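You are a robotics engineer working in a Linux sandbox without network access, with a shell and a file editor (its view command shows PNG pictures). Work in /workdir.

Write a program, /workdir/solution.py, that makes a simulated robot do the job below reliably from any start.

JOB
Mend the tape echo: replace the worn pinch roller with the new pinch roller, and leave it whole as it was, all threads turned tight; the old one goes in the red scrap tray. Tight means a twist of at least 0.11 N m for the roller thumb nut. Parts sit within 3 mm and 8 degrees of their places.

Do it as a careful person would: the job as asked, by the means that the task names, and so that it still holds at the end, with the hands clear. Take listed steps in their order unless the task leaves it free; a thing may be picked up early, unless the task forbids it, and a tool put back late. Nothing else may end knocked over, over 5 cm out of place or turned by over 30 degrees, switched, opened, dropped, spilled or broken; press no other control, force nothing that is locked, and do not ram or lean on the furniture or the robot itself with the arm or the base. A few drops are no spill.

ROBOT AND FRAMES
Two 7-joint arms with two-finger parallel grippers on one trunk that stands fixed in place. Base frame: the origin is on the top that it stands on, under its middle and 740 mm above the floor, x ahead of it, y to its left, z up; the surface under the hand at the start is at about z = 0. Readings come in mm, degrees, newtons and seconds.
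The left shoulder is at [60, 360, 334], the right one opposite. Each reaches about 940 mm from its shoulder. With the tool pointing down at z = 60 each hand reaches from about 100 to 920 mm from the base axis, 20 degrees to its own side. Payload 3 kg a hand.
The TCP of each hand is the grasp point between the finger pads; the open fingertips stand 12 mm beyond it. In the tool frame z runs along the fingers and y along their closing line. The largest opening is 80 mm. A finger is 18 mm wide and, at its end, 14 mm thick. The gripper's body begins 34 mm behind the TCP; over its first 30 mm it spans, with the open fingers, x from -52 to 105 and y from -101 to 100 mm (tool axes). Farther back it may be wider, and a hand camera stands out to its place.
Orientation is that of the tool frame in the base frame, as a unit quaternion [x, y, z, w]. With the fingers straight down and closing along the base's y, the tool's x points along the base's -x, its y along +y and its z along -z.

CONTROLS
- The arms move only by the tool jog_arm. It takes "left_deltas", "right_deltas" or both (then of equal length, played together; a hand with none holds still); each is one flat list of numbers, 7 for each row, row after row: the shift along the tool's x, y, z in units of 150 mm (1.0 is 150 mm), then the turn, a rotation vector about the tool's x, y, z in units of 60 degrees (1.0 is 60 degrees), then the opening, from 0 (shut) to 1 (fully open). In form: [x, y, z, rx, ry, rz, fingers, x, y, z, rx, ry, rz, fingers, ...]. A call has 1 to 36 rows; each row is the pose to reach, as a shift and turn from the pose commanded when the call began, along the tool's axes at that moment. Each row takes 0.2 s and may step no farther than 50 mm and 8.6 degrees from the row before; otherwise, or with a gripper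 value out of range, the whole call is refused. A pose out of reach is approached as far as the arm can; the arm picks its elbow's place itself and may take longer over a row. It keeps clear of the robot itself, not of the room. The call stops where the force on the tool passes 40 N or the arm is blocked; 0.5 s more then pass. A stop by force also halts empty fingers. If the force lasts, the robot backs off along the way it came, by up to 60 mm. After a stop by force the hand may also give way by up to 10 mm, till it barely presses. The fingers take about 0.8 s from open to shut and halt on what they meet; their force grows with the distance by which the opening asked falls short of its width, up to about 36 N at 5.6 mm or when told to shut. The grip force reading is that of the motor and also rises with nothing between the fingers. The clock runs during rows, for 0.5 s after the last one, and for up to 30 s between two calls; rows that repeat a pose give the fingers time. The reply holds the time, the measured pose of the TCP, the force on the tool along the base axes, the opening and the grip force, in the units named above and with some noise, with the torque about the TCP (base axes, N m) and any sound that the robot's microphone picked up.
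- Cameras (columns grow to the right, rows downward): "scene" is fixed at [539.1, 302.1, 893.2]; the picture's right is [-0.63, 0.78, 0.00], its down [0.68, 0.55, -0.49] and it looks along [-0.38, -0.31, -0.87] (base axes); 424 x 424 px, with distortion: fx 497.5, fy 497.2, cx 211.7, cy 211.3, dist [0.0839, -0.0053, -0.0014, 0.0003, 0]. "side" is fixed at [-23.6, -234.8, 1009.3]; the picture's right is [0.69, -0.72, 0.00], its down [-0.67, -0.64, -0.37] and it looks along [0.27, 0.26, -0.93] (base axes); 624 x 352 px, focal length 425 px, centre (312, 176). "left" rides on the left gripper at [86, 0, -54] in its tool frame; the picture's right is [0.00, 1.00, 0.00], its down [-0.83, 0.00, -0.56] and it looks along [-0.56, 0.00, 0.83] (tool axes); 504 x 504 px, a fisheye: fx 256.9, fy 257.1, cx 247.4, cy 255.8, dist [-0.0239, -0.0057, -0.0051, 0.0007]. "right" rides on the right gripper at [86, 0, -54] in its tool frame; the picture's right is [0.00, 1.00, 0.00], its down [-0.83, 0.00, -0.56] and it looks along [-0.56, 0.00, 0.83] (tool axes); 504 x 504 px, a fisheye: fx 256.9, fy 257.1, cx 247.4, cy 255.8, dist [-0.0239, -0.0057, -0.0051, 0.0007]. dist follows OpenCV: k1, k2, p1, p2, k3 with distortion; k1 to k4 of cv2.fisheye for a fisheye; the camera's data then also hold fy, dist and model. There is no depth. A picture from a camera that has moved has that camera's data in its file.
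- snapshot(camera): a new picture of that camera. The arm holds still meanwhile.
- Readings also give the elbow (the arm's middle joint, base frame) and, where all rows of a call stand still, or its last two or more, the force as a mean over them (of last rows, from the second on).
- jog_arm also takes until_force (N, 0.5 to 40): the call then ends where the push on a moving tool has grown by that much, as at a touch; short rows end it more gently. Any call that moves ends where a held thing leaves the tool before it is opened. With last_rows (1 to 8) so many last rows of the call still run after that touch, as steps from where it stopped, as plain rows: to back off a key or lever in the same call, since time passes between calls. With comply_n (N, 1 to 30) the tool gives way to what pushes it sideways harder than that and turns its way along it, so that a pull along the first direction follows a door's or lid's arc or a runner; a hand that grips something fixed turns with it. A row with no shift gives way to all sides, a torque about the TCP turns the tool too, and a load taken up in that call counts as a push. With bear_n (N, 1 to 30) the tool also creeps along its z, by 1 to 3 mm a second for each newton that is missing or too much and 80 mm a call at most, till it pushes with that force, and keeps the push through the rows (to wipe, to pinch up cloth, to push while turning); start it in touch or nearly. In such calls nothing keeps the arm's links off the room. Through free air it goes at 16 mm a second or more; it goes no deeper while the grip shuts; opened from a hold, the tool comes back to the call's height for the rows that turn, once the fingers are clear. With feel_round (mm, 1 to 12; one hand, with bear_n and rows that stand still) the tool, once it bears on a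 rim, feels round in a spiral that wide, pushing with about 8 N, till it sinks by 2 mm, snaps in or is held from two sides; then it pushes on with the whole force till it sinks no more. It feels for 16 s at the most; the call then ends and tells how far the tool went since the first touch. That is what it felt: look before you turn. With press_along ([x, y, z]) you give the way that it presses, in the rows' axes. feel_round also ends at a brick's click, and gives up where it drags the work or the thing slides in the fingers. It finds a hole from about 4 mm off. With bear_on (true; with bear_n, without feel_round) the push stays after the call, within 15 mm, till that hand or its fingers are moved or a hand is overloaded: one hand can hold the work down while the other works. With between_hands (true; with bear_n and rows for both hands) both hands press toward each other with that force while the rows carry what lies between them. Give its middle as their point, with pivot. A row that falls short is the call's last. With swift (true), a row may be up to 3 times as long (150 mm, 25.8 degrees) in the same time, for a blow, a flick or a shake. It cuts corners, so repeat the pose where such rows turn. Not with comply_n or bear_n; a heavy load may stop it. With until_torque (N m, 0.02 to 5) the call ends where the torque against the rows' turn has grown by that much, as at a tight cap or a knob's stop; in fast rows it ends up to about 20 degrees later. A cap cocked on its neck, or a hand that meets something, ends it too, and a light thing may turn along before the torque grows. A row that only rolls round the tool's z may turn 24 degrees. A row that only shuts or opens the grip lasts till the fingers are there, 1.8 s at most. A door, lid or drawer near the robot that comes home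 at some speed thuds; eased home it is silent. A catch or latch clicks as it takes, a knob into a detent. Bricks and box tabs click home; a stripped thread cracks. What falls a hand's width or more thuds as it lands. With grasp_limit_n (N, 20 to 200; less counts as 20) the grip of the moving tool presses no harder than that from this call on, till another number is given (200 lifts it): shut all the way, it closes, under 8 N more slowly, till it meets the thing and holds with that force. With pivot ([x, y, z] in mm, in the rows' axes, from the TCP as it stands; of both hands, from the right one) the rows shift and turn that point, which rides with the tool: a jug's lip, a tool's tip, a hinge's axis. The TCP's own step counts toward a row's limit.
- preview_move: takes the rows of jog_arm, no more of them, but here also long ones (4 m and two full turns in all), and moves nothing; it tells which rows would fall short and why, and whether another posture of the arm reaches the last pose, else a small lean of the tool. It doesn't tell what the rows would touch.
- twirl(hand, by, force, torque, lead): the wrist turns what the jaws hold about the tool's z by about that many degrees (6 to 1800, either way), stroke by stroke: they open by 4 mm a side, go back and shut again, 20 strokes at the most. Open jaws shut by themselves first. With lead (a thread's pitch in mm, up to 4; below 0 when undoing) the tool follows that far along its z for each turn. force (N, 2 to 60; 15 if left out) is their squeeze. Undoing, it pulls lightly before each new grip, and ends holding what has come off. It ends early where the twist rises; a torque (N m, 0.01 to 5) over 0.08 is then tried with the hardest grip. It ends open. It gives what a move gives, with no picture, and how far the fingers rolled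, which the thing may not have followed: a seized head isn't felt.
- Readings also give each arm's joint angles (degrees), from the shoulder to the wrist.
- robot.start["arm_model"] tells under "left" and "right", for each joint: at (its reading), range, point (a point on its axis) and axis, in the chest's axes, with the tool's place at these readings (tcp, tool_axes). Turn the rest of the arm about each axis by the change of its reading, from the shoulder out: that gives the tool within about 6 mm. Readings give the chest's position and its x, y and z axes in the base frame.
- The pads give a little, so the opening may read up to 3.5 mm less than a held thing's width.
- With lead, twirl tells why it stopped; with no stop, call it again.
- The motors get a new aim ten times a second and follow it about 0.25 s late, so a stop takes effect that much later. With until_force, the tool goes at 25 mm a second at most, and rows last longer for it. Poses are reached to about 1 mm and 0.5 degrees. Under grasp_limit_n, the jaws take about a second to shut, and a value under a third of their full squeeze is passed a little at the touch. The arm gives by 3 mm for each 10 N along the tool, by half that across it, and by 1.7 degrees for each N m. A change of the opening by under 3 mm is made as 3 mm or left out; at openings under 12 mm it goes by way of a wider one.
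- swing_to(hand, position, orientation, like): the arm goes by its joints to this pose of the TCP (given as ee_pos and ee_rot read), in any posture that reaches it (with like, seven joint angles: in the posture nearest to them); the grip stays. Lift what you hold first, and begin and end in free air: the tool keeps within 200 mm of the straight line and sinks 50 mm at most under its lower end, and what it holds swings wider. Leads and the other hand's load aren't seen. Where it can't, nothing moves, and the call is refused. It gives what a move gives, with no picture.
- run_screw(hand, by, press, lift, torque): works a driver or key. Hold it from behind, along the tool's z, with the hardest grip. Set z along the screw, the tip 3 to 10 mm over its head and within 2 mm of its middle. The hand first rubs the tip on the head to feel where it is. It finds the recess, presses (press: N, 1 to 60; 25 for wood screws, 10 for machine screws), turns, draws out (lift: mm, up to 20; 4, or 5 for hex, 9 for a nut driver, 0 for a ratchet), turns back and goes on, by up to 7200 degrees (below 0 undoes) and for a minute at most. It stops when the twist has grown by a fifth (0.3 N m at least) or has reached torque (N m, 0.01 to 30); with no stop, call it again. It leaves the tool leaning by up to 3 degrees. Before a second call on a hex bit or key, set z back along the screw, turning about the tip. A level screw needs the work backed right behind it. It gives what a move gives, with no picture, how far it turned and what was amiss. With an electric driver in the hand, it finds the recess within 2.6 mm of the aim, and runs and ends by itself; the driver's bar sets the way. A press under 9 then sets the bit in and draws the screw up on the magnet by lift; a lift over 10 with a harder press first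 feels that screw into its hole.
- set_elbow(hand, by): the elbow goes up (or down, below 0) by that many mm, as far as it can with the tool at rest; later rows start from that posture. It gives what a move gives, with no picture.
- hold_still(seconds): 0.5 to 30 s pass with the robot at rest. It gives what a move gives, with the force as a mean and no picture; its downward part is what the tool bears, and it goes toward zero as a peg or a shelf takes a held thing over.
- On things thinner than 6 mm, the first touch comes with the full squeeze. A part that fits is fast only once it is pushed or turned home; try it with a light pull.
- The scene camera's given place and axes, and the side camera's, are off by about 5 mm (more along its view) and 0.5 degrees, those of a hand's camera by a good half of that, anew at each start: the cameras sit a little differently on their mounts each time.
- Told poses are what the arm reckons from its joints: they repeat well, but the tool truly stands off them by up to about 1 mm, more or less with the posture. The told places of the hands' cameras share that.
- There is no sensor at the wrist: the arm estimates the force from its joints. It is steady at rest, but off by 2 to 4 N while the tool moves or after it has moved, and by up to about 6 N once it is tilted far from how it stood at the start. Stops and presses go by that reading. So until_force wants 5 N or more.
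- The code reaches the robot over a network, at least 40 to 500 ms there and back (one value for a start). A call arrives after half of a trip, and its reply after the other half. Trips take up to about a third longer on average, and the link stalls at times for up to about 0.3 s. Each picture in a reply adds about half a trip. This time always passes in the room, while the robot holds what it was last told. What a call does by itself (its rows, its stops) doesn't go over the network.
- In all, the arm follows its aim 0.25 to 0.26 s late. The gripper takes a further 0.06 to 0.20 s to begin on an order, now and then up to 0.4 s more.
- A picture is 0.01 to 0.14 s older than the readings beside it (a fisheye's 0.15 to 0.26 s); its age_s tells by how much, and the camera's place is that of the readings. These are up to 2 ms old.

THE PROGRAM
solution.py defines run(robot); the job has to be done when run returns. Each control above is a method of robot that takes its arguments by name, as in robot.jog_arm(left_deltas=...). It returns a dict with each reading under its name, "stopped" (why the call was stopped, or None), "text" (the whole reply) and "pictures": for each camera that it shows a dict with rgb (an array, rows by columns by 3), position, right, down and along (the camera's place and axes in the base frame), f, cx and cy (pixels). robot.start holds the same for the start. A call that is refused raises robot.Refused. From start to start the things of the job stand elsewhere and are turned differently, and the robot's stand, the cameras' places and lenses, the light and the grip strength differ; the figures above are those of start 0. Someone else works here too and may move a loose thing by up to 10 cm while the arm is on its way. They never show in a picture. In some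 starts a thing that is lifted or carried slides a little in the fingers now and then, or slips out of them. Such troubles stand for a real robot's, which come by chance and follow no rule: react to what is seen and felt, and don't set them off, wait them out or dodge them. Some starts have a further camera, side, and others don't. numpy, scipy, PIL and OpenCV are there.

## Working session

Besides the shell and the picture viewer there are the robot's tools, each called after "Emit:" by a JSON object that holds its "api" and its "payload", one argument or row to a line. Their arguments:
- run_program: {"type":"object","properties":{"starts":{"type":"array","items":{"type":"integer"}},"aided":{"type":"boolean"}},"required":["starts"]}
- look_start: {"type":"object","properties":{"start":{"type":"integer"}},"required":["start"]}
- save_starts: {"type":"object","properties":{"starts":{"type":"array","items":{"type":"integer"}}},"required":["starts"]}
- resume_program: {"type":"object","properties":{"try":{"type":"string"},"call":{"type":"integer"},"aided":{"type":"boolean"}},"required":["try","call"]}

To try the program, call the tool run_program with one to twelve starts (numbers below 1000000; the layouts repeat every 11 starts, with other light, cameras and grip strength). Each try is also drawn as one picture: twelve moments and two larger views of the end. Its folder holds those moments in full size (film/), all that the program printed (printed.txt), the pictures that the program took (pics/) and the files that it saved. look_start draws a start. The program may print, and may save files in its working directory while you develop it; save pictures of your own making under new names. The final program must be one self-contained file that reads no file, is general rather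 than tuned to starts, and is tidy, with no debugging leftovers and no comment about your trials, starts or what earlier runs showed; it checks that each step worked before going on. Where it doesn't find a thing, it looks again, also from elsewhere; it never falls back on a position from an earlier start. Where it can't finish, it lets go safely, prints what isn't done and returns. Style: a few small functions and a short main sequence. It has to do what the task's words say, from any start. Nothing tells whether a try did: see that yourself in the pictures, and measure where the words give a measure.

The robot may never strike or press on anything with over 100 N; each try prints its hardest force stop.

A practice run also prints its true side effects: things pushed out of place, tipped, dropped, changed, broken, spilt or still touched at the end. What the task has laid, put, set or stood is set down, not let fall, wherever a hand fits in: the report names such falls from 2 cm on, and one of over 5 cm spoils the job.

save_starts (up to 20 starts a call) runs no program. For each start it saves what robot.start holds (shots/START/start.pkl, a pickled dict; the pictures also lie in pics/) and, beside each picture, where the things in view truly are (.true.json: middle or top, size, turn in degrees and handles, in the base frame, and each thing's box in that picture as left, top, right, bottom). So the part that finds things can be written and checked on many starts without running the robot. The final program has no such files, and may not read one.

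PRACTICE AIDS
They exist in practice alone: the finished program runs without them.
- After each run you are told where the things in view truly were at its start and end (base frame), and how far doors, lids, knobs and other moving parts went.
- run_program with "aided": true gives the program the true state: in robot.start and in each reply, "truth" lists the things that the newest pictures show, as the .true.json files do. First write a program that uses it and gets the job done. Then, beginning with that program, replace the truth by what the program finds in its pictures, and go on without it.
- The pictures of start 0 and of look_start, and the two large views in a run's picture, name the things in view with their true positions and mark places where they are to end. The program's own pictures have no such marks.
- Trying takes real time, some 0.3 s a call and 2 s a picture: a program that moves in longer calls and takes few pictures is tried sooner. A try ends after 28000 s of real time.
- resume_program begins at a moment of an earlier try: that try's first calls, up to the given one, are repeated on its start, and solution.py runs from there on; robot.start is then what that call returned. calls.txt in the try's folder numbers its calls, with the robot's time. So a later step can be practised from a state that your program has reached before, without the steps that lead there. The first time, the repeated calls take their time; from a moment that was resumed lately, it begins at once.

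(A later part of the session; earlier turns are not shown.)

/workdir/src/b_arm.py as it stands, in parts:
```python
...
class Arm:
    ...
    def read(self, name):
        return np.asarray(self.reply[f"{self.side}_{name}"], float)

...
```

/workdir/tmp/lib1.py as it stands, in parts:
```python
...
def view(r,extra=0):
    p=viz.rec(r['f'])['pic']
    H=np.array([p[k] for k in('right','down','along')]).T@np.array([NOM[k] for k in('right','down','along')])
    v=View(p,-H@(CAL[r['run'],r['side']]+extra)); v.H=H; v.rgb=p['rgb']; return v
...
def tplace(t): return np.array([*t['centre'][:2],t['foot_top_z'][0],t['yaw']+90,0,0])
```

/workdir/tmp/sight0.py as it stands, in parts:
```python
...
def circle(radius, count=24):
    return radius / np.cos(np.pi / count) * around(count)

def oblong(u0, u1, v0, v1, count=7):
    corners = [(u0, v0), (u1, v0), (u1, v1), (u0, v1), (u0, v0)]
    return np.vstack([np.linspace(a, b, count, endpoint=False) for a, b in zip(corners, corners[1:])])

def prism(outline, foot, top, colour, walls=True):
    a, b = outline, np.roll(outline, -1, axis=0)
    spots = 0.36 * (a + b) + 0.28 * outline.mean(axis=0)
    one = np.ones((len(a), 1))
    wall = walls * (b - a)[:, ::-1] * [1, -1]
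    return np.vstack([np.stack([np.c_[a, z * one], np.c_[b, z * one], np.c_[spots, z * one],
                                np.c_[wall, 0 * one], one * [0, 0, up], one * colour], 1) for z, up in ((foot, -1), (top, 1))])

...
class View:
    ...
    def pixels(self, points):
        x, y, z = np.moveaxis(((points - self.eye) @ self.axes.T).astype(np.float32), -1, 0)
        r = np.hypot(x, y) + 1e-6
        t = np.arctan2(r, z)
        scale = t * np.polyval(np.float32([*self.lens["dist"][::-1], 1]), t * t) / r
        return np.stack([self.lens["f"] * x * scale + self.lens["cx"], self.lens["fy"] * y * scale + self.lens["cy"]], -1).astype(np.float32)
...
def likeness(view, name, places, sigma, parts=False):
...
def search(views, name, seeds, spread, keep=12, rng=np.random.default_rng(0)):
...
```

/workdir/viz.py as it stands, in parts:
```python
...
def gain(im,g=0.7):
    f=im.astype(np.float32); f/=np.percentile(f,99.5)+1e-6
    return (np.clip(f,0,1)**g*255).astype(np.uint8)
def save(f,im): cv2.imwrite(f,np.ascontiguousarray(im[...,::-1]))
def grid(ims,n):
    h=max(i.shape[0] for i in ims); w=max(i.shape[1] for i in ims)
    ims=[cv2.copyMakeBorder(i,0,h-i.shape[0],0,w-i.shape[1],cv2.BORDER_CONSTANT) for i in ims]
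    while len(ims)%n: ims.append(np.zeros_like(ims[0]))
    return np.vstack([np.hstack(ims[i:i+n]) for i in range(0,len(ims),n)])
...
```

View /workdir/tmp/a.png

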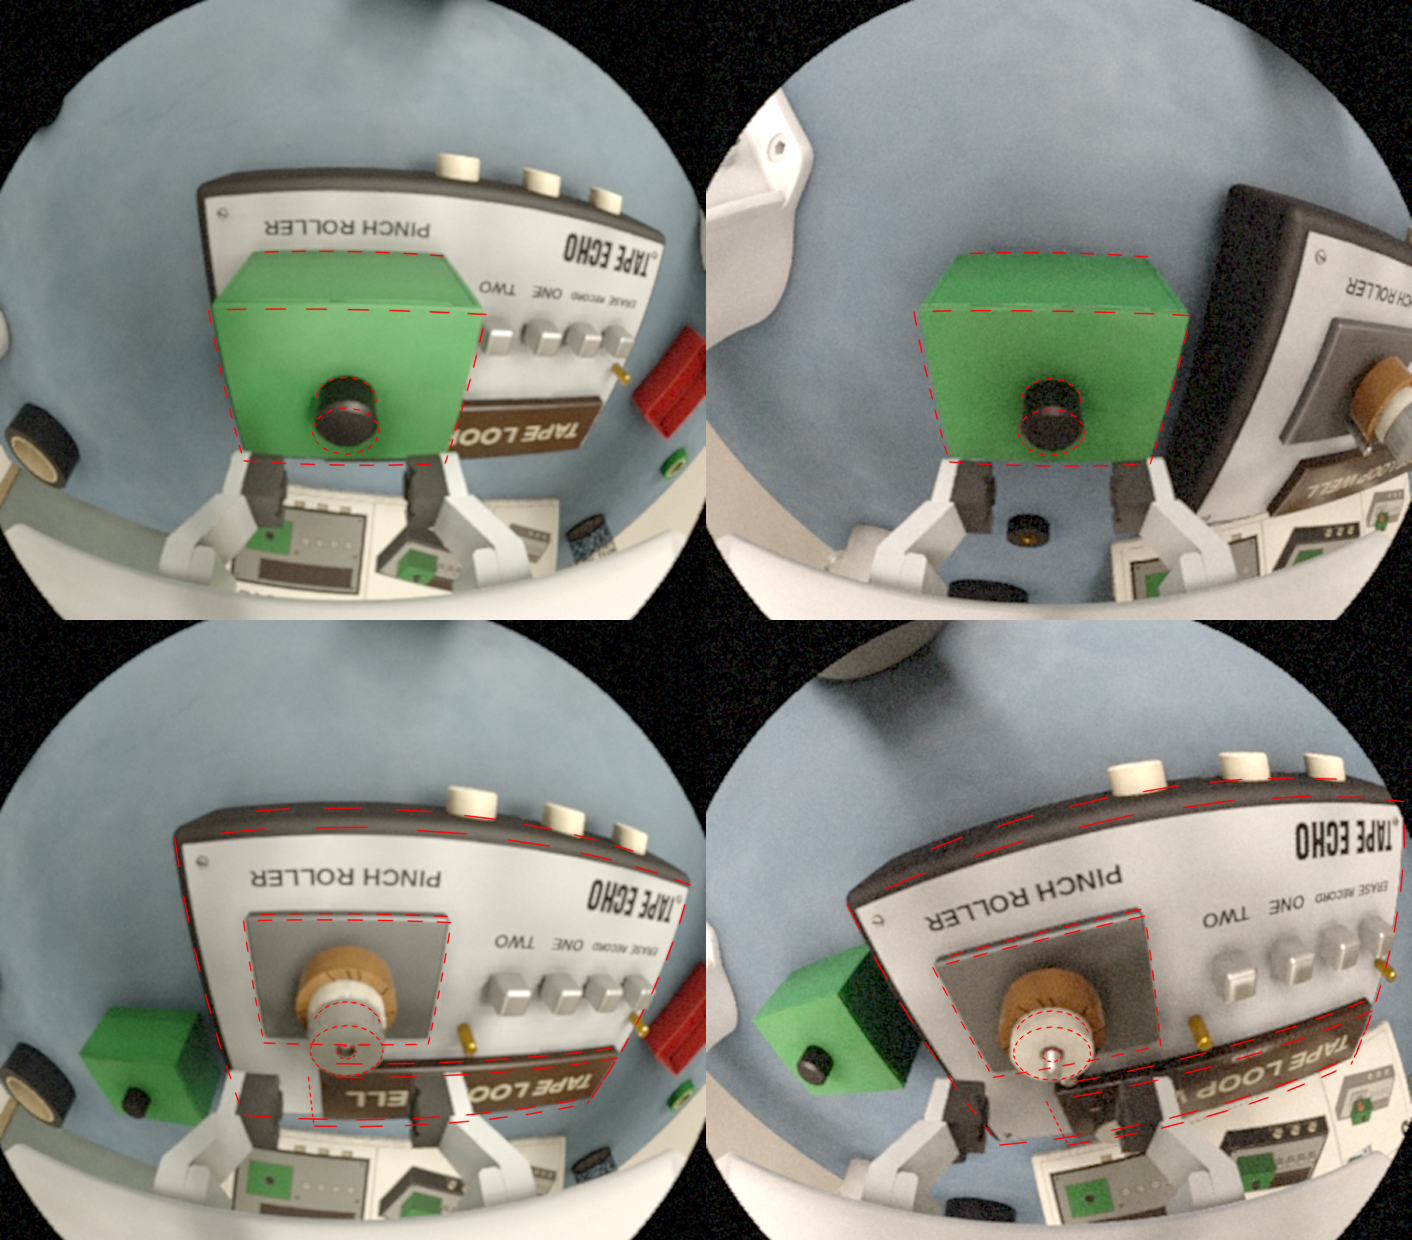

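```bash
cd /workdir; cat > tmp/m2.py <<'EOF'
exec(open('/workdir/tmp/lib1.py').read())
rng=np.random.default_rng(0)
def tune(build,d,items,spread,h,its=3,names=None):
    d=np.array(d,float); P=[p for v,p in items]
    for it in range(its):
        SK['t']=(h,build(d))
        F=[search([v],'t',p+rng.normal(size=(200,6))*spread,spread*.7,2) for (v,_),p in zip(items,P)]
        P=[f[0] for f in F]
        for rep in range(2):
          for i in range(len(d)):
            best=None
            for st in (np.arange(-6,6.1,1.5) if it==0 and rep==0 else np.arange(-1,1.1,.5)):
                e=d.copy(); e[i]+=st; SK['t']=(h,build(e))
                s=np.mean([likeness(v,'t',p[None],.5,True)[0][0] for (v,_),p in zip(items,P)])
                if best is None or s>best[0]: best=s,e
            d=best[1]
        E=np.array([np.r_[((p-t)[:3]@v.H)[:2],(p-t)[3]] for (v,t),p in zip(items,P)]); D=np.array([np.r_[(p-t)[:2]@np.array([[np.cos(np.radians(t[3])),-np.sin(np.radians(t[3]))],[np.sin(np.radians(t[3])),np.cos(np.radians(t[3]))]])] for (v,t),p in zip(items,P)])
        print(it,d,'%.3f'%best[0],'hand-frame err',E.mean(0),E.std(0),np.abs(E).max(0),'own frame',D.mean(0),flush=True)
    return d
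def pick(name,cond=lambda t:True,n=30):
    c=[r for r in I if r['run'][:3]in('012',) and r['note'] and r['note'][0]=='find' and r['note'][1]==name and name in r['T'] and r['T'][name]['tilt']<2 and cond(r['T'][name]) and np.linalg.norm(np.array(r['T'][name]['centre'])-r['pos'])<190 and r['run'][-2:] not in('39','40')]
    return [c[i] for i in rng.permutation(len(c))[:n]]
if __name__=='__main__':
    R=pick('hood'); print('hood')
    tune(lambda d:np.vstack([prism(oblong(-d[0],d[0],-d[1],d[1]),0,d[2],GREEN),prism(circle(d[3],16),d[2],d[4],BLACK)]),[37.5,45.5,59,10.5,76.5],[(view(r),tplace(r['T']['hood'])) for r in R],np.array([1,1,0,1,0,0]),77)
    for nm,w,h,c,hub in (('thumb nut',24,12,STEEL,0),('washer',26,8,WHITE,0),('worn roller',37,16,RUST,1),('new roller',37,16,BLACK,1)):
        R=pick(nm); print(nm)
        tune(lambda d:np.vstack([prism(circle(d[0]),0,d[1],c),prism(circle(d[2],8),0,d[1],BLACK,False)]+([prism(circle(d[3],16),0,d[1],BRASS,False)] if hub else [])),[w/2,h,3]+[7.5]*hub,[(view(r),tplace(r['T'][nm])) for r in R],np.array([1,1,0,0,0,0]),h,2)
EOF
time python tmp/m2.py
```

```text
hood
0 [37.5 45.  59.  10.5 76. ] 0.476 hand-frame err [-1.29 -0.41 -0.46] [0.97 0.57 0.87] [2.99 1.44 2.88] own frame [-0.89  0.05]
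1 [37.  45.  59.  10.5 75.5] 0.513 hand-frame err [-0.96 -0.32 -0.17] [0.74 0.51 0.54] [3.02 1.3  1.61] own frame [-0.76  0.09]
2 [37.  45.  59.  10.5 75.5] 0.535 hand-frame err [-0.89 -0.33 -0.09] [0.6  0.49 0.47] [1.9  1.32 1.09] own frame [-0.71  0.06]
thumb nut
0 [13.  12.5  3. ] 0.494 hand-frame err [-1.   -0.22  0.  ] [0.62 0.68 0.  ] [2.32 1.59 0.  ] own frame [-0.45  0.17]
1 [13.  12.5  3. ] 0.576 hand-frame err [-1.08 -0.32  0.  ] [0.68 0.48 0.  ] [3.03 1.25 0.  ] own frame [-0.46 -0.08]
washer
0 [13.5  8.5  3.5] 0.547 hand-frame err [-1.56 -0.14  0.  ] [0.89 0.69 0.  ] [3.46 1.76 0.  ] own frame [-0.55  0.01]
1 [14.   8.5  4. ] 0.633 hand-frame err [-1.31 -0.19  0.  ] [0.83 0.37 0.  ] [3.21 0.95 0.  ] own frame [-0.51  0.06]
worn roller
0 [18.5 16.5  9.   9. ] 0.526 hand-frame err [-1.14 -0.19  0.  ] [0.75 0.59 0.  ] [3.07 1.73 0.  ] own frame [ 0.3  -0.08]
1 [18.5 16.5  9.   9. ] 0.548 hand-frame err [-1.27 -0.22  0.  ] [0.78 0.51 0.  ] [3.25 1.71 0.  ] own frame [0.35 0.02]
new roller
0 [18.5 16.5  9.   9. ] 0.489 hand-frame err [-0.95 -0.32  0.  ] [1.02 0.64 0.  ] [3.05 1.7  0.  ] own frame [-0.18  0.26]
1 [18.5 16.5  9.   9. ] 0.560 hand-frame err [-1.14 -0.2   0.  ] [0.88 0.4  0.  ] [2.78 1.01 0.  ] own frame [-0.13  0.17]
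real	0m22.692s
user	0m20.106s
sys	0m1.832s
```

```bash
cd /workdir; cat > tmp/m3.py <<'EOF'
exec(open('/workdir/tmp/m2.py').read().split("if __name__")[0])
def spindle(T):
    e=T['echo']; y=np.radians(e['yaw']+90); c,s=np.cos(y),np.sin(y)
    for n in('thumb nut','washer','worn roller','new roller'):
        if n in T and T[n]['foot_top_z'][0]>74: return np.array([*T[n]['centre'][:2],0,e['yaw']+90,0,0])
R=[r for r in I if r['run'][:3]=='012' and r['note'] and r['note'][0]=='find' and 'echo' in r['T'] and r['note'][1]!='hood' and r['run'][-2:] not in('39','40') and spindle(r['T']) is not None and np.hypot(*(r['pos'][:2]-spindle(r['T'])[:2]))<130]
R=[R[i] for i in rng.permutation(len(R))[:50]]
def flat(o,z,c): return prism(o,z,z,c,False)[len(o):]
def mach(d): return np.vstack([flat(oblong(*d[0:4],12),d[4],STEEL),prism(oblong(*d[5:9],10),d[4],d[9],RUST),prism(oblong(*d[10:14]),d[4],d[14],BLACK)])
tune(mach,[-58,114,-66,196,62, 62,112,-13,185,72, -27,39,-42,42,68],[(view(r),spindle(r['T'])) for r in R],np.array([1,1,0,.5,0,0]),0,3)
print('tray')
R=[r for r in I if r['run'][:3]=='012' and 'tray' in r['T'] and np.hypot(*(r['pos'][:2]-r['T']['tray']['top'][:2]))<220]
R=[R[i] for i in rng.permutation(len(R))[:50]]
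tune(lambda d:np.vstack([prism(oblong(-d[0],d[0],-d[0],d[0]),0,d[1],RED),flat(oblong(-d[2],d[2],-d[2],d[2]),d[3],RED)]),[55,35,51,35],[(view(r),np.array([*r['T']['tray']['top'][:2],0,r['T']['tray']['yaw'],0,0])) for r in R],np.array([1.5,1.5,0,1,0,0]),35,3)
R=[r for r in S if r['run'][:3]=='012']
ims=[]
for r in R[3:6]+R[21:24]:
    ims.append(viz.gain(view(r).rgb,.6))
viz.save('/workdir/tmp/a.png',viz.grid(ims,3))
EOF
time python tmp/m3.py
```

```text
0 [-58.  120.5 -66.  197.5  62.   57.5 105.  -13.  182.5  72.  -27.   39.  -40.5  42.   68. ] 0.434 hand-frame err [-0.62 -0.56  0.02] [1.74 1.12 0.56] [4.4  3.32 1.53] own frame [-0.95 -0.95]
1 [-58.  120.5 -66.  197.5  62.   57.5 105.5 -13.  183.5  72.  -27.   39.  -40.5  42.   68. ] 0.484 hand-frame err [-0.77 -0.6  -0.13] [1.23 0.88 0.44] [3.61 2.42 1.19] own frame [-0.39 -0.89]
2 [-58.  120.5 -66.  197.5  62.   57.5 105.5 -13.  183.5  72.  -27.   39.  -40.5  42.   68. ] 0.485 hand-frame err [-0.74 -0.65 -0.11] [1.13 0.93 0.44] [3.47 2.43 1.19] own frame [-0.32 -0.91]
tray
0 [55.  33.5 51.  35. ] 0.420 hand-frame err [ 0.41 -0.15 -0.13] [3.03 2.83 1.26] [8.76 9.83 4.01] own frame [1.05 0.81]
1 [55. 33. 51. 35.] 0.427 hand-frame err [ 0.52 -0.01 -0.19] [3.43 3.21 1.42] [13.25 10.47  5.01] own frame [0.95 0.81]
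2 [55. 33. 51. 35.] 0.430 hand-frame err [ 0.57  0.01 -0.2 ] [3.66 3.81 2.2 ] [15.18 12.9   8.54] own frame [0.89 0.77]
real	0m24.296s
user	0m21.947s
sys	0m1.614s
```

View /workdir/tmp/a.png

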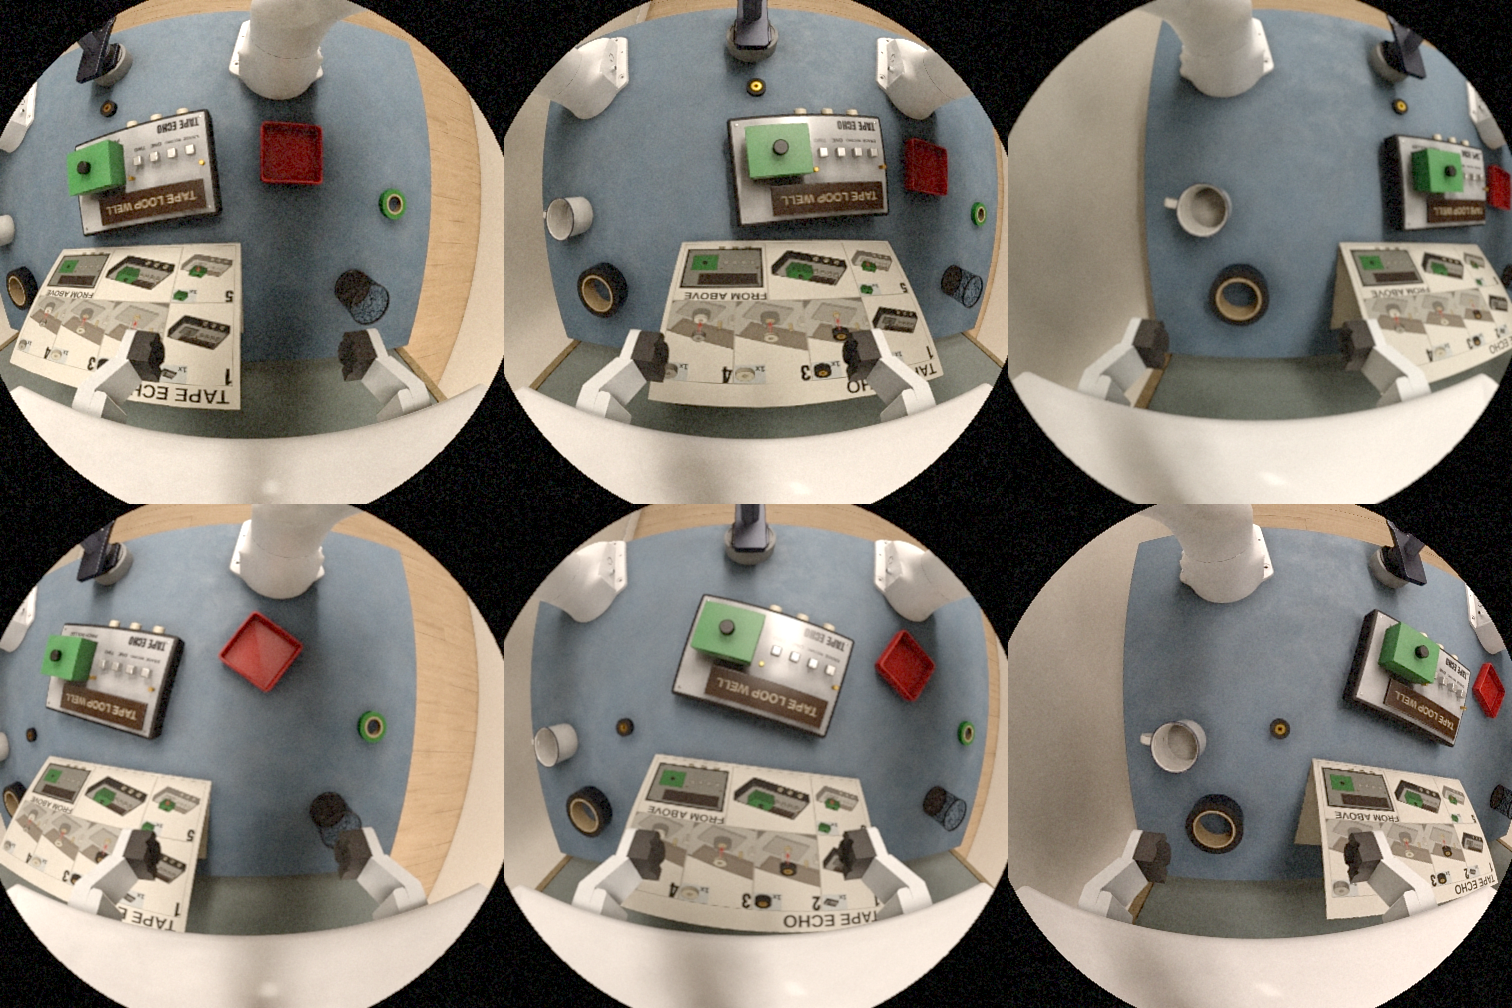

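```bash
cd /workdir; cat > tmp/m4.py <<'EOF'
exec(open('/workdir/tmp/m3.py').read().split("R=[R[i]")[0])
R=[r for r in I if r['run'][:3] in('012','010') and (r['run'],r['side']) in CAL and r['note'] and r['note'][0]=='find' and 'echo' in r['T'] and r['note'][1]!='hood' and r['run'][-2:] not in('39','40') and spindle(r['T']) is not None and np.hypot(*(r['pos'][:2]-spindle(r['T'])[:2]))<230]
print(len(R))
res=.5; U,Vv=np.meshgrid(np.arange(140,-90,-res),np.arange(220,-90,-res),indexing='ij')
out={z:[] for z in(62,68,72)}
for r in R[::2]:
    v=view(r); f=spindle(r['T']); y=np.radians(f[3]); c,s=np.cos(y),np.sin(y)
    for z in out:
        X=np.stack([f[0]+c*U-s*Vv,f[1]+s*U+c*Vv,0*U+z],-1); px=v.pixels(X)
        im=cv2.remap(v.rgb,px,None,cv2.INTER_LINEAR).astype(np.float32); ok=(px[...,1]<320)&(np.hypot(px[...,0]-250,px[...,1]-250)<240)
        im/=np.percentile(im[ok],90); im[~ok]=np.nan; out[z].append(im.astype(np.float16))
M={z:np.nanmedian(np.array(a,np.float32)[...,1],0) for z,a in out.items()}
ims=[]
for z,m in M.items():
    im=(np.clip(np.nan_to_num(m)/1.2,0,1)**.7*255).astype(np.uint8); ims.append(np.dstack([im]*3))
viz.save('/workdir/tmp/a.png',viz.grid(ims[:3:2],2))
from scipy.signal import find_peaks
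def edges(z,axis,lo,hi):
    m=M[z]; u,vv=U[:,0],Vv[0]
    if axis=='u': p=np.nanmean(m[:,(vv>lo)&(vv<hi)],1); x=u
    else: p=np.nanmean(m[(u>lo)&(u<hi)],0); x=vv
    g=np.gradient(np.nan_to_num(p)); k=find_peaks(np.abs(g),height=.012)[0]
    print(z,axis,(lo,hi),[(float(x[i]),round(float(-g[i]),2)) for i in k][::-1])
for a in ((62,'u',-58,-48),(62,'u',46,54),(62,'u',70,170),(62,'v',-54,-46),(62,'v',44,52),(62,'v',106,112),(68,'u',-38,-25),(68,'u',25,38),(68,'v',-24,-18),(68,'v',25,35),(72,'u',20,160),(72,'v',64,72),(72,'v',92,100)): edges(*a)
EOF
time python tmp/m4.py 2>&1 | grep -v Warn
```

```text
  M={z:np.nanmedian(np.array(a,np.float32)[...,1],0) for z,a in out.items()}
195
62 u (-58, -48) [(-71.5, -0.07), (-66.0, 0.02), (-59.0, 0.24), (-53.5, -0.02), (-49.5, 0.02), (111.5, -0.02), (115.0, -0.12), (120.0, 0.03), (133.0, 0.02), (136.5, 0.02)]
62 u (46, 54) [(-81.0, 0.08), (-79.5, 0.22), (-76.5, -0.01), (-74.5, -0.02), (-73.0, -0.03), (-69.0, -0.19), (-66.0, 0.03), (-62.5, -0.02), (-59.5, 0.2), (54.5, -0.01), (58.5, -0.09), (63.5, 0.02), (83.0, 0.03), (84.0, 0.03), (90.5, -0.02), (92.5, -0.01), (113.0, 0.02), (115.0, -0.04), (120.0, 0.03), (139.5, -0.02)]
62 u (70, 170) [(-81.5, 0.01), (-80.5, 0.01), (-78.5, 0.02), (-70.0, -0.06), (-68.5, -0.07), (-65.5, 0.02), (-60.0, 0.13), (-59.0, 0.16), (-51.0, -0.07), (-44.5, -0.02), (-38.5, -0.01), (-35.0, 0.07), (-18.0, -0.06), (-12.5, 0.05), (-2.0, -0.01), (0.0, -0.02), (16.5, -0.01), (19.0, 0.02), (22.5, 0.01), (24.5, 0.01), (28.0, 0.01), (52.5, -0.01), (56.0, -0.03), (58.5, -0.08), (84.0, 0.02), (95.0, 0.01), (99.0, -0.04), (115.5, -0.02), (117.0, 0.02)]
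62 v (-54, -46) [(-73.0, -0.08), (-71.5, -0.08), (-67.0, 0.28), (-62.0, -0.09), (-56.5, 0.08), (113.0, -0.12), (115.5, 0.02), (117.5, -0.02), (119.5, 0.07), (122.5, -0.11), (125.0, 0.06), (127.5, -0.09), (130.0, 0.05), (132.0, -0.05), (138.0, 0.04), (143.0, -0.05), (147.0, 0.1), (154.0, -0.05), (155.5, -0.05), (159.5, 0.1), (165.0, -0.09), (168.0, 0.02), (170.5, -0.02), (172.5, 0.02), (175.0, -0.01), (177.5, 0.04), (180.5, -0.03), (184.0, 0.03), (191.0, 0.03), (196.0, -0.09), (198.0, -0.02), (217.0, -0.03), (219.0, -0.05)]
62 v (44, 52) [(-71.5, -0.04), (-67.0, 0.13), (-63.5, 0.01), (-41.5, -0.01), (54.5, -0.01), (55.5, -0.01), (59.0, -0.01), (65.5, 0.02), (68.0, 0.01), (73.0, 0.01), (196.0, -0.08), (198.0, -0.05), (200.0, 0.03), (203.0, -0.02), (208.5, 0.02), (210.0, 0.03), (216.0, -0.02), (217.5, -0.02)]
62 v (106, 112) [(-89.0, 0.01), (-72.5, -0.04), (-71.0, -0.03), (-68.5, -0.02), (-67.0, 0.13), (-61.5, -0.02), (-56.0, 0.02), (-18.0, -0.05), (21.0, 0.01), (27.0, -0.01), (29.5, -0.02), (189.5, 0.02), (192.0, 0.02), (194.0, 0.04), (196.0, -0.1), (199.5, 0.04), (201.0, 0.06)]
68 u (-38, -25) [(-76.0, -0.01), (-73.0, -0.08), (-67.0, 0.02), (-62.5, -0.01), (-60.5, 0.26), (-47.5, -0.09), (-45.0, -0.05), (-43.5, 0.06), (-41.0, 0.1), (-34.0, -0.02), (-30.5, -0.13), (-28.5, 0.04), (-26.0, -0.04), (40.0, 0.03), (44.0, 0.01), (46.5, 0.01), (106.0, -0.01), (107.5, -0.02), (109.5, -0.01), (113.5, -0.08), (118.0, 0.02), (119.0, 0.01), (132.5, 0.01), (136.5, -0.02)]
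68 u (25, 38) [(-78.0, -0.01), (-76.0, -0.02), (-73.5, -0.04), (-71.5, -0.03), (-67.0, 0.03), (-64.0, -0.02), (-60.5, 0.28), (-48.5, -0.02), (-47.0, -0.02), (-45.5, -0.02), (-41.0, 0.03), (-34.5, -0.01), (-32.0, -0.01), (-27.5, -0.02), (-26.0, -0.07), (40.5, 0.04), (42.5, 0.03), (53.0, -0.01), (55.5, -0.08), (60.0, 0.03), (61.5, -0.03), (78.0, 0.05), (81.5, -0.03), (84.0, 0.02), (86.0, -0.01), (87.0, -0.01), (89.0, 0.02), (91.5, -0.02), (92.5, -0.02), (109.5, 0.03), (112.5, -0.02), (114.0, -0.04), (119.0, 0.02), (139.0, -0.02)]
68 v (-24, -18) [(-69.5, -0.04), (-68.0, -0.07), (-64.5, 0.16), (-62.0, 0.07), (-44.0, -0.01), (-41.0, -0.09), (-5.5, 0.01), (6.5, 0.01), (13.5, 0.01), (15.0, 0.02), (21.5, 0.01), (29.0, 0.01), (39.0, -0.01), (40.5, 0.04), (42.0, 0.06), (43.5, 0.02), (46.0, 0.02), (161.5, -0.01), (172.0, 0.02), (174.0, 0.01), (176.0, 0.02), (186.5, -0.11), (193.5, -0.01), (216.0, -0.01)]
68 v (25, 35) [(-68.0, -0.04), (-64.0, 0.08), (-62.5, 0.05), (-59.0, 0.02), (-42.0, -0.06), (-41.0, -0.06), (40.5, 0.04), (42.0, 0.05), (55.5, -0.02), (63.0, 0.02), (75.5, 0.01), (173.0, -0.02), (176.0, -0.04), (177.0, -0.04), (186.5, -0.01), (209.0, -0.02), (210.5, -0.04), (212.0, -0.02)]
72 u (20, 160) [(-81.5, 0.01), (-79.5, 0.03), (-73.5, -0.02), (-71.0, -0.08), (-67.5, 0.02), (-62.0, 0.15), (-55.0, -0.03), (-53.0, -0.03), (-51.0, 0.01), (-48.0, -0.01), (-45.0, 0.02), (-40.0, 0.03), (-38.0, 0.02), (-24.5, -0.02), (9.0, -0.02), (20.5, 0.02), (53.5, -0.06), (55.0, -0.04), (59.5, -0.04), (76.5, 0.06), (79.0, -0.01), (81.0, 0.01), (84.5, -0.01), (87.0, 0.02), (90.0, -0.06), (106.5, 0.03), (109.0, 0.01), (112.5, -0.03), (117.0, 0.02), (118.5, 0.01), (121.0, -0.04)]
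72 v (64, 72) [(-69.5, 0.01), (-68.5, -0.02), (-64.5, 0.02), (-62.5, 0.02), (-61.5, -0.02), (-59.0, 0.08), (-55.5, 0.02), (-18.5, -0.01), (-15.5, -0.05), (-14.0, -0.07), (184.0, 0.07), (188.0, -0.01), (189.5, -0.04), (190.5, -0.03), (192.5, 0.02), (194.5, 0.03)]
72 v (92, 100) [(-64.0, -0.02), (-63.0, -0.02), (-61.0, -0.03), (-59.0, 0.1), (-55.0, 0.01), (-53.0, -0.01), (-18.0, -0.02), (-16.0, -0.03), (-14.0, -0.08), (1.5, 0.07), (12.5, -0.03), (16.5, 0.04), (18.5, 0.01), (24.0, -0.01), (28.0, -0.08), (65.0, 0.02), (72.5, 0.01), (75.5, -0.02), (181.5, 0.02), (183.5, 0.08), (186.5, 0.02), (188.0, -0.04), (189.5, -0.01), (191.5, -0.03), (192.5, 0.03), (195.5, 0.02), (206.5, -0.01)]
real	0m19.063s
user	0m16.649s
sys	0m1.860s
```

View /workdir/tmp/a.png

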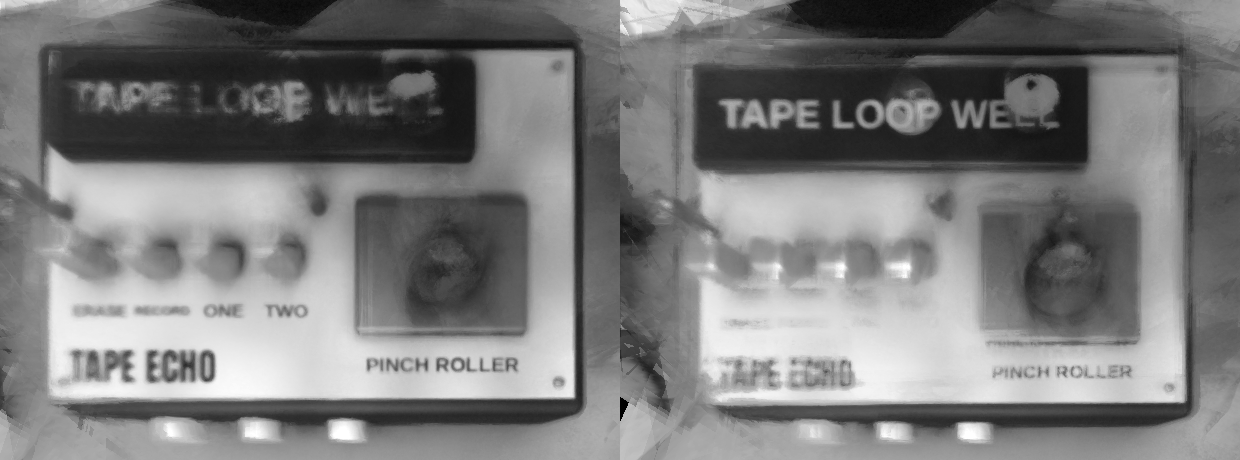

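```bash
cd /workdir; grep -h "feel_round" runs/012_*/log.txt | sed -E "s/.*feel_round': 4\} //" | sed -E 's/ q \[[^]]*\]//; s/the (left|right) tool went since the first touch//' | cut -c1-230 | head -40; echo; grep -h -o "changed by as much as was asked.*" runs/012_start34/log.txt | head -1; head -c 1200 runs/012_start34/calls.txt; for f in runs/01[02]_*/log.txt; do awk -v f=$f '/ T (tray|echo|leaflet|duct|enamel|pen|insul|new roller)/{n=$2; if(n=="new"){x=$4;y=$5}else if(n=="duct"||n=="enamel"||n=="pen"||n=="insulating"){x=$4;y=$5}else{x=$3;y=$4}; gsub(/[^-0-9.]/,"",x); gsub(/[^-0-9.]/,"",y); if((n in X)&&((x-X[n])^2+(y-Y[n])^2>100)&&(n!="new"||last!~/g [23][0-9]|g 4[0-9]/)) print f,n,X[n],Y[n],"->",x,y,substr(last,1,70); X[n]=x;Y[n]=y; next} /^[0-9]/{last=$0}' $f; done
```

```text
[242.3 -45.4  89.8] y40.0 p0.2 op 37.2 g 37.8 F [-2.7, 2.9, -0.9] {'': [0.3, -0.9, -0.2]} stopped in row 8 (right hand): it sank and bears again, or is held from two sides; the commanded pose is now the measured one
[243.1 -44.6 104.7] y27.5 p-0.3 op 26.8 g 38.1 F [-0.6, 0.8, 0.5] {'': [0.8, -0.2, -1.0]} stopped in row 8 (right hand): the force on the tool passed its limit at 74 N (the readings are from after the stop); the commanded pose is 
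[242.  -45.5 105.8] y28.1 p0.3 op 26.4 g 38.5 F [-0.5, 0.6, 2.2] {'': [0.6, -0.8, -0.2]} stopped in row 8 (right hand): it sank and bears again, or is held from two sides; the commanded pose is now the measured one
[242.1 -44.9 119.8] y19.6 p-0.2 op 25.2 g 38.0 F [-0.2, 0.3, 1.9] {'': [0.1, 0.0, -0.6]} stopped in row 8 (right hand): it sank and bears again, or is held from two sides; the commanded pose is now the measured one
[256.3  38.9  90. ] y31.9 p-0.0 op 36.7 g 35.4 F [0.0, -1.9, 0.3] {'': [-0.1, 0.8, -0.2]} stopped in row 8 (right hand): it sank and bears again, or is held from two sides; the commanded pose is now the measured one
[256.4  38.9 104.7] y-0.1 p-0.2 op 26.7 g 36.3 F [-2.0, -2.1, 0.6] {'': [0.2, 0.8, -0.2]} stopped in row 8 (right hand): it sank and bears again, or is held from two sides; the commanded pose is now the measured one
[256.   38.1 121.4] y4.1 p0.1 op 23.5 g 35.9 F [-1.1, -0.2, 0.0] {'': [0.0, 0.0, 0.0]} stopped in row 8 (right hand): it sank and bears again, or is held from two sides; the commanded pose is now the measured one
[ 237.2 -143.3   89.9] y-55.9 p-0.0 op 37.0 g 36.7 F [1.1, 0.8, -0.4] {'': [0.0, 1.1, -32.2]} stopped in row 8 (left hand): it sank and bears again, or is held from two sides; the commanded pose is now the measured one
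[ 237.4 -143.   104.8] y-40.0 p0.7 op 26.8 g 36.9 F [1.7, -0.1, 0.1] {'': [-0.2, 1.1, -0.1]} stopped in row 8 (left hand): it sank and bears again, or is held from two sides; the commanded pose is now the measured one
[ 237.3 -143.3  119.9] y-31.7 p0.0 op 23.3 g 36.9 F [1.8, 0.9, -0.5] {'': [0.1, 0.0, -0.2]} stopped in row 8 (left hand): it sank and bears again, or is held from two sides; the commanded pose is now the measured one
[266.1   0.5  89.8] y40.7 p0.2 op 37.1 g 35.8 F [-0.1, -0.5, -0.7] {'': [0.1, -0.8, 0.0]} stopped in row 8 (right hand): it sank and bears again, or is held from two sides; the commanded pose is now the measured one
[265.8  -0.  105.2] y27.8 p0.0 op 26.9 g 36.3 F [-0.6, -1.6, 0.9] {'': [-0.2, -1.0, 0.0]} stopped in row 8 (right hand): it sank and bears again, or is held from two sides; the commanded pose is now the measured one
[262.5  -0.8 121.1] y19.5 p0.4 op 23.4 g 35.8 F [-1.8, -1.0, 0.5] {'': [-3.1, -1.2, 0.6]} stopped in row 8 (right hand): it sank and bears again, or is held from two sides; the commanded pose is now the measured one
[197.5 -99.3  90.2] y148.1 p-0.2 op 36.5 g 31.2 F [0.2, -2.0, -0.9] {'': [-0.3, 0.6, 0.0]} stopped in row 8 (left hand): it sank and bears again, or is held from two sides; the commanded pose is now the measured one
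[198.7 -99.6 106.5] y-168.1 p0.1 op 25.2 g 31.2 F [1.7, -1.4, 1.1] {'': [0.6, 0.9, -16.1]} stopped in row 8 (left hand): it sank and bears again, or is held from two sides; the commanded pose is now the measured one
[197.8 -99.9 120.8] y-179.8 p-0.2 op 24.9 g 30.6 F [0.9, -2.1, 0.4] {'': [-0.1, 0.1, -0.2]} stopped in row 8 (left hand): it sank and bears again, or is held from two sides; the commanded pose is now the measured one
[180.8 -46.2  89.9] y-39.7 p0.2 op 36.9 g 36.9 F [0.8, 0.6, 1.2] {'': [0.0, 0.8, -0.1]} stopped in row 8 (left hand): it sank and bears again, or is held from two sides; the commanded pose is now the measured one
[182.1 -46.5 104.5] y-24.4 p0.1 op 25.2 g 37.4 F [0.4, 0.6, 0.5] {'': [0.8, 0.3, -0.4]} stopped in row 8 (left hand): the force on the tool passed its limit at 54 N (the readings are from after the stop); the commanded pose is n
[180.5 -46.1 105.3] y-23.9 p0.2 op 25.2 g 36.3 F [0.4, 1.1, 1.1] {'': [-0.3, 0.8, -0.1]} stopped in row 8 (left hand): it sank and bears again, or is held from two sides; the commanded pose is now the measured one
[181.2 -46.6 119.4] y-13.3 p0.1 op 24.7 g 36.5 F [-0.8, -1.3, 1.1] {'': [-0.1, 0.1, -0.3]} stopped in row 8 (left hand): it sank and bears again, or is held from two sides; the commanded pose is now the measured one
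[ 276.3 -309.8   89.8] y-23.9 p0.4 op 37.0 g 29.9 F [-0.8, -0.7, 0.9] {'': [-0.1, 0.2, 0.0]} stopped in row 8 (left hand): it sank and bears again, or is held from two sides; the commanded pose is now the measured one
[ 276.8 -309.7  105.4] y0.3 p0.5 op 25.2 g 29.7 F [0.5, -0.6, 1.4] {'': [-0.5, 0.9, -0.1]} stopped in row 8 (left hand): it sank and bears again, or is held from two sides; the commanded pose is now the measured one
[ 279.1 -310.3  119.6] y0.2 p0.1 op 23.5 g 29.6 F [8.1, 3.6, 7.0] {'': [2.0, 0.0, -1.1]} 
[223.3 -29.4  90. ] y8.0 p0.1 op 36.9 g 33.5 F [-0.6, 0.2, 0.8] {'': [-1.1, 0.5, -32.3]} stopped in row 8 (left hand): it sank and bears again, or is held from two sides; the commanded pose is now the measured one
[223.8 -29.4 104.8] y-3.9 p0.5 op 25.3 g 33.5 F [-3.4, -0.6, 1.7] {'': [-1.2, 0.7, -0.4]} stopped in row 8 (left hand): it sank and bears again, or is held from two sides; the commanded pose is now the measured one
[224.8 -29.9 120.7] y-12.2 p0.3 op 23.5 g 34.2 F [-0.3, 0.4, -0.4] {'': [0.1, 0.0, -0.2]} stopped in row 8 (left hand): it sank and bears again, or is held from two sides; the commanded pose is now the measured one
[ 271.  -215.3   89.7] y4.2 p-0.0 op 36.7 g 40.7 F [1.4, -1.9, 1.6] {'': [-0.2, 0.6, 0.0]} stopped in row 8 (left hand): it sank and bears again, or is held from two sides; the commanded pose is now the measured one
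[ 271.3 -215.   105. ] y-3.8 p0.2 op 25.1 g 39.9 F [-0.5, -1.9, 0.9] {'': [-0.1, 0.8, 0.0]} stopped in row 8 (left hand): it sank and bears again, or is held from two sides; the commanded pose is now the measured one
[ 271.2 -215.5  119.9] y1.6 p0.1 op 24.3 g 39.6 F [0.5, -1.3, -0.6] {'': [0.0, 0.1, -0.3]} stopped in row 8 (left hand): it sank and bears again, or is held from two sides; the commanded pose is now the measured one
[ 175.1 -134.5   90.4] y139.9 p0.1 op 37.2 g 42.9 F [-0.6, 0.6, 1.5] {'': [0.1, 0.8, -32.2]} stopped in row 8 (left hand): it sank and bears again, or is held from two sides; the commanded pose is now the measured one
[ 174.3 -133.8  105.3] y156.3 p-0.3 op 25.2 g 43.2 F [1.0, -1.3, 1.5] {'': [-1.0, 1.4, -0.2]} stopped in row 8 (left hand): it sank and bears again, or is held from two sides; the commanded pose is now the measured one
[ 174.8 -134.3  119.7] y164.0 p-0.2 op 25.0 g 42.9 F [0.1, 0.6, 0.1] {'': [0.0, 0.0, -0.1]} stopped in row 8 (left hand): it sank and bears again, or is held from two sides; the commanded pose is now the measured one
[242.5 -45.5  88.8] y39.8 p-0.1 op 37.2 g 42.0 F [1.9, 5.3, 2.9] {'': [0.7, -1.0, -33.1]} 
[243.  -45.2  90.1] y40.5 p-0.0 op 36.9 g 42.2 F [-2.9, -1.6, 3.5] {'': [0.6, -0.4, 0.0]} stopped in row 8 (right hand): it sank and bears again, or is held from two sides; the commanded pose is now the measured one
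[242.7 -45.2 105.4] y28.1 p0.2 op 27.0 g 42.2 F [0.6, -1.1, 2.0] {'': [0.1, -0.5, -16.1]} stopped in row 8 (right hand): it sank and bears again, or is held from two sides; the commanded pose is now the measured one
[239.2 -46.3 120.2] y20.3 p-0.1 op 23.6 g 41.2 F [-0.6, -0.8, 0.7] {'': [-2.8, -1.0, -0.6]} stopped in row 8 (right hand): it sank and bears again, or is held from two sides; the commanded pose is now the measured one

changed by as much as was asked; the commanded pose now lies on the row's line, as far 
1 0.8 s jog_arm
2 2.6 s swing_to
3 3.4 s jog_arm
4 5.0 s swing_to
5 6.9 s jog_arm
6 7.0 s snapshot
7 9.2 s jog_arm
8 9.3 s snapshot
9 10.1 s jog_arm
10 12.1 s swing_to
11 13.9 s jog_arm
12 14.0 s snapshot
13 14.9 s jog_arm
14 16.4 s swing_to
15 18.3 s jog_arm
16 23.3 s jog_arm
17 25.1 s jog_arm
18 25.9 s jog_arm
19 26.0 s snapshot
20 26.8 s jog_arm
21 29.8 s jog_arm
22 30.6 s jog_arm
23 30.7 s snapshot
24 31.6 s jog_arm
25 36.6 s jog_arm
26 37.4 s jog_arm
27 38.1 s jog_arm
28 38.2 s snapshot
29 39.1 s jog_arm
30 42.1 s jog_arm
31 42.9 s jog_arm
32 43.0 s snapshot
33 43.8 s preview_move
34 45.1 s jog_arm
35 46.9 s jog_arm
36 47.7 s jog_arm
37 47.8 s snapshot
38 48.6 s jog_arm
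39 50.4 s jog_arm
40 51.8 s jog_arm
41 52.5 s preview_move
42 54.1 s jog_arm
43 57.9 s jog_arm
44 58.8 s jog_arm
45 61.0 s jog_arm
46 62.0 s jog_arm
47 63.0 s jog_arm
48 64.2 s jog_arm
49 65.1 s set_elbow
50 65.2 s snapshot
51 65.4 s preview_move
52 66.6 s jog_arm
53 69.6 s jog_arm
54 70.4 s jog_arm
55 70.5 s snapshot
56 71.4 s jog_arm
57 73.2 s jog_arm
58 74.4 s jog_arm
59 147.3 s twirl
60 220.7 s twirl
61 252.3 s twirl
62 252.5 s preview_move
63 253.3 s jog_arm
64 255.1 s jog_arm
65 256.3 s jog_arm
66 258.4 sruns/010_start33/log.txt new 260.0 -285.0 -> 204.0 -296.0 165 t415 take>travel>lower>follow jog_a l {'left_deltas': 21, 'until_f
```

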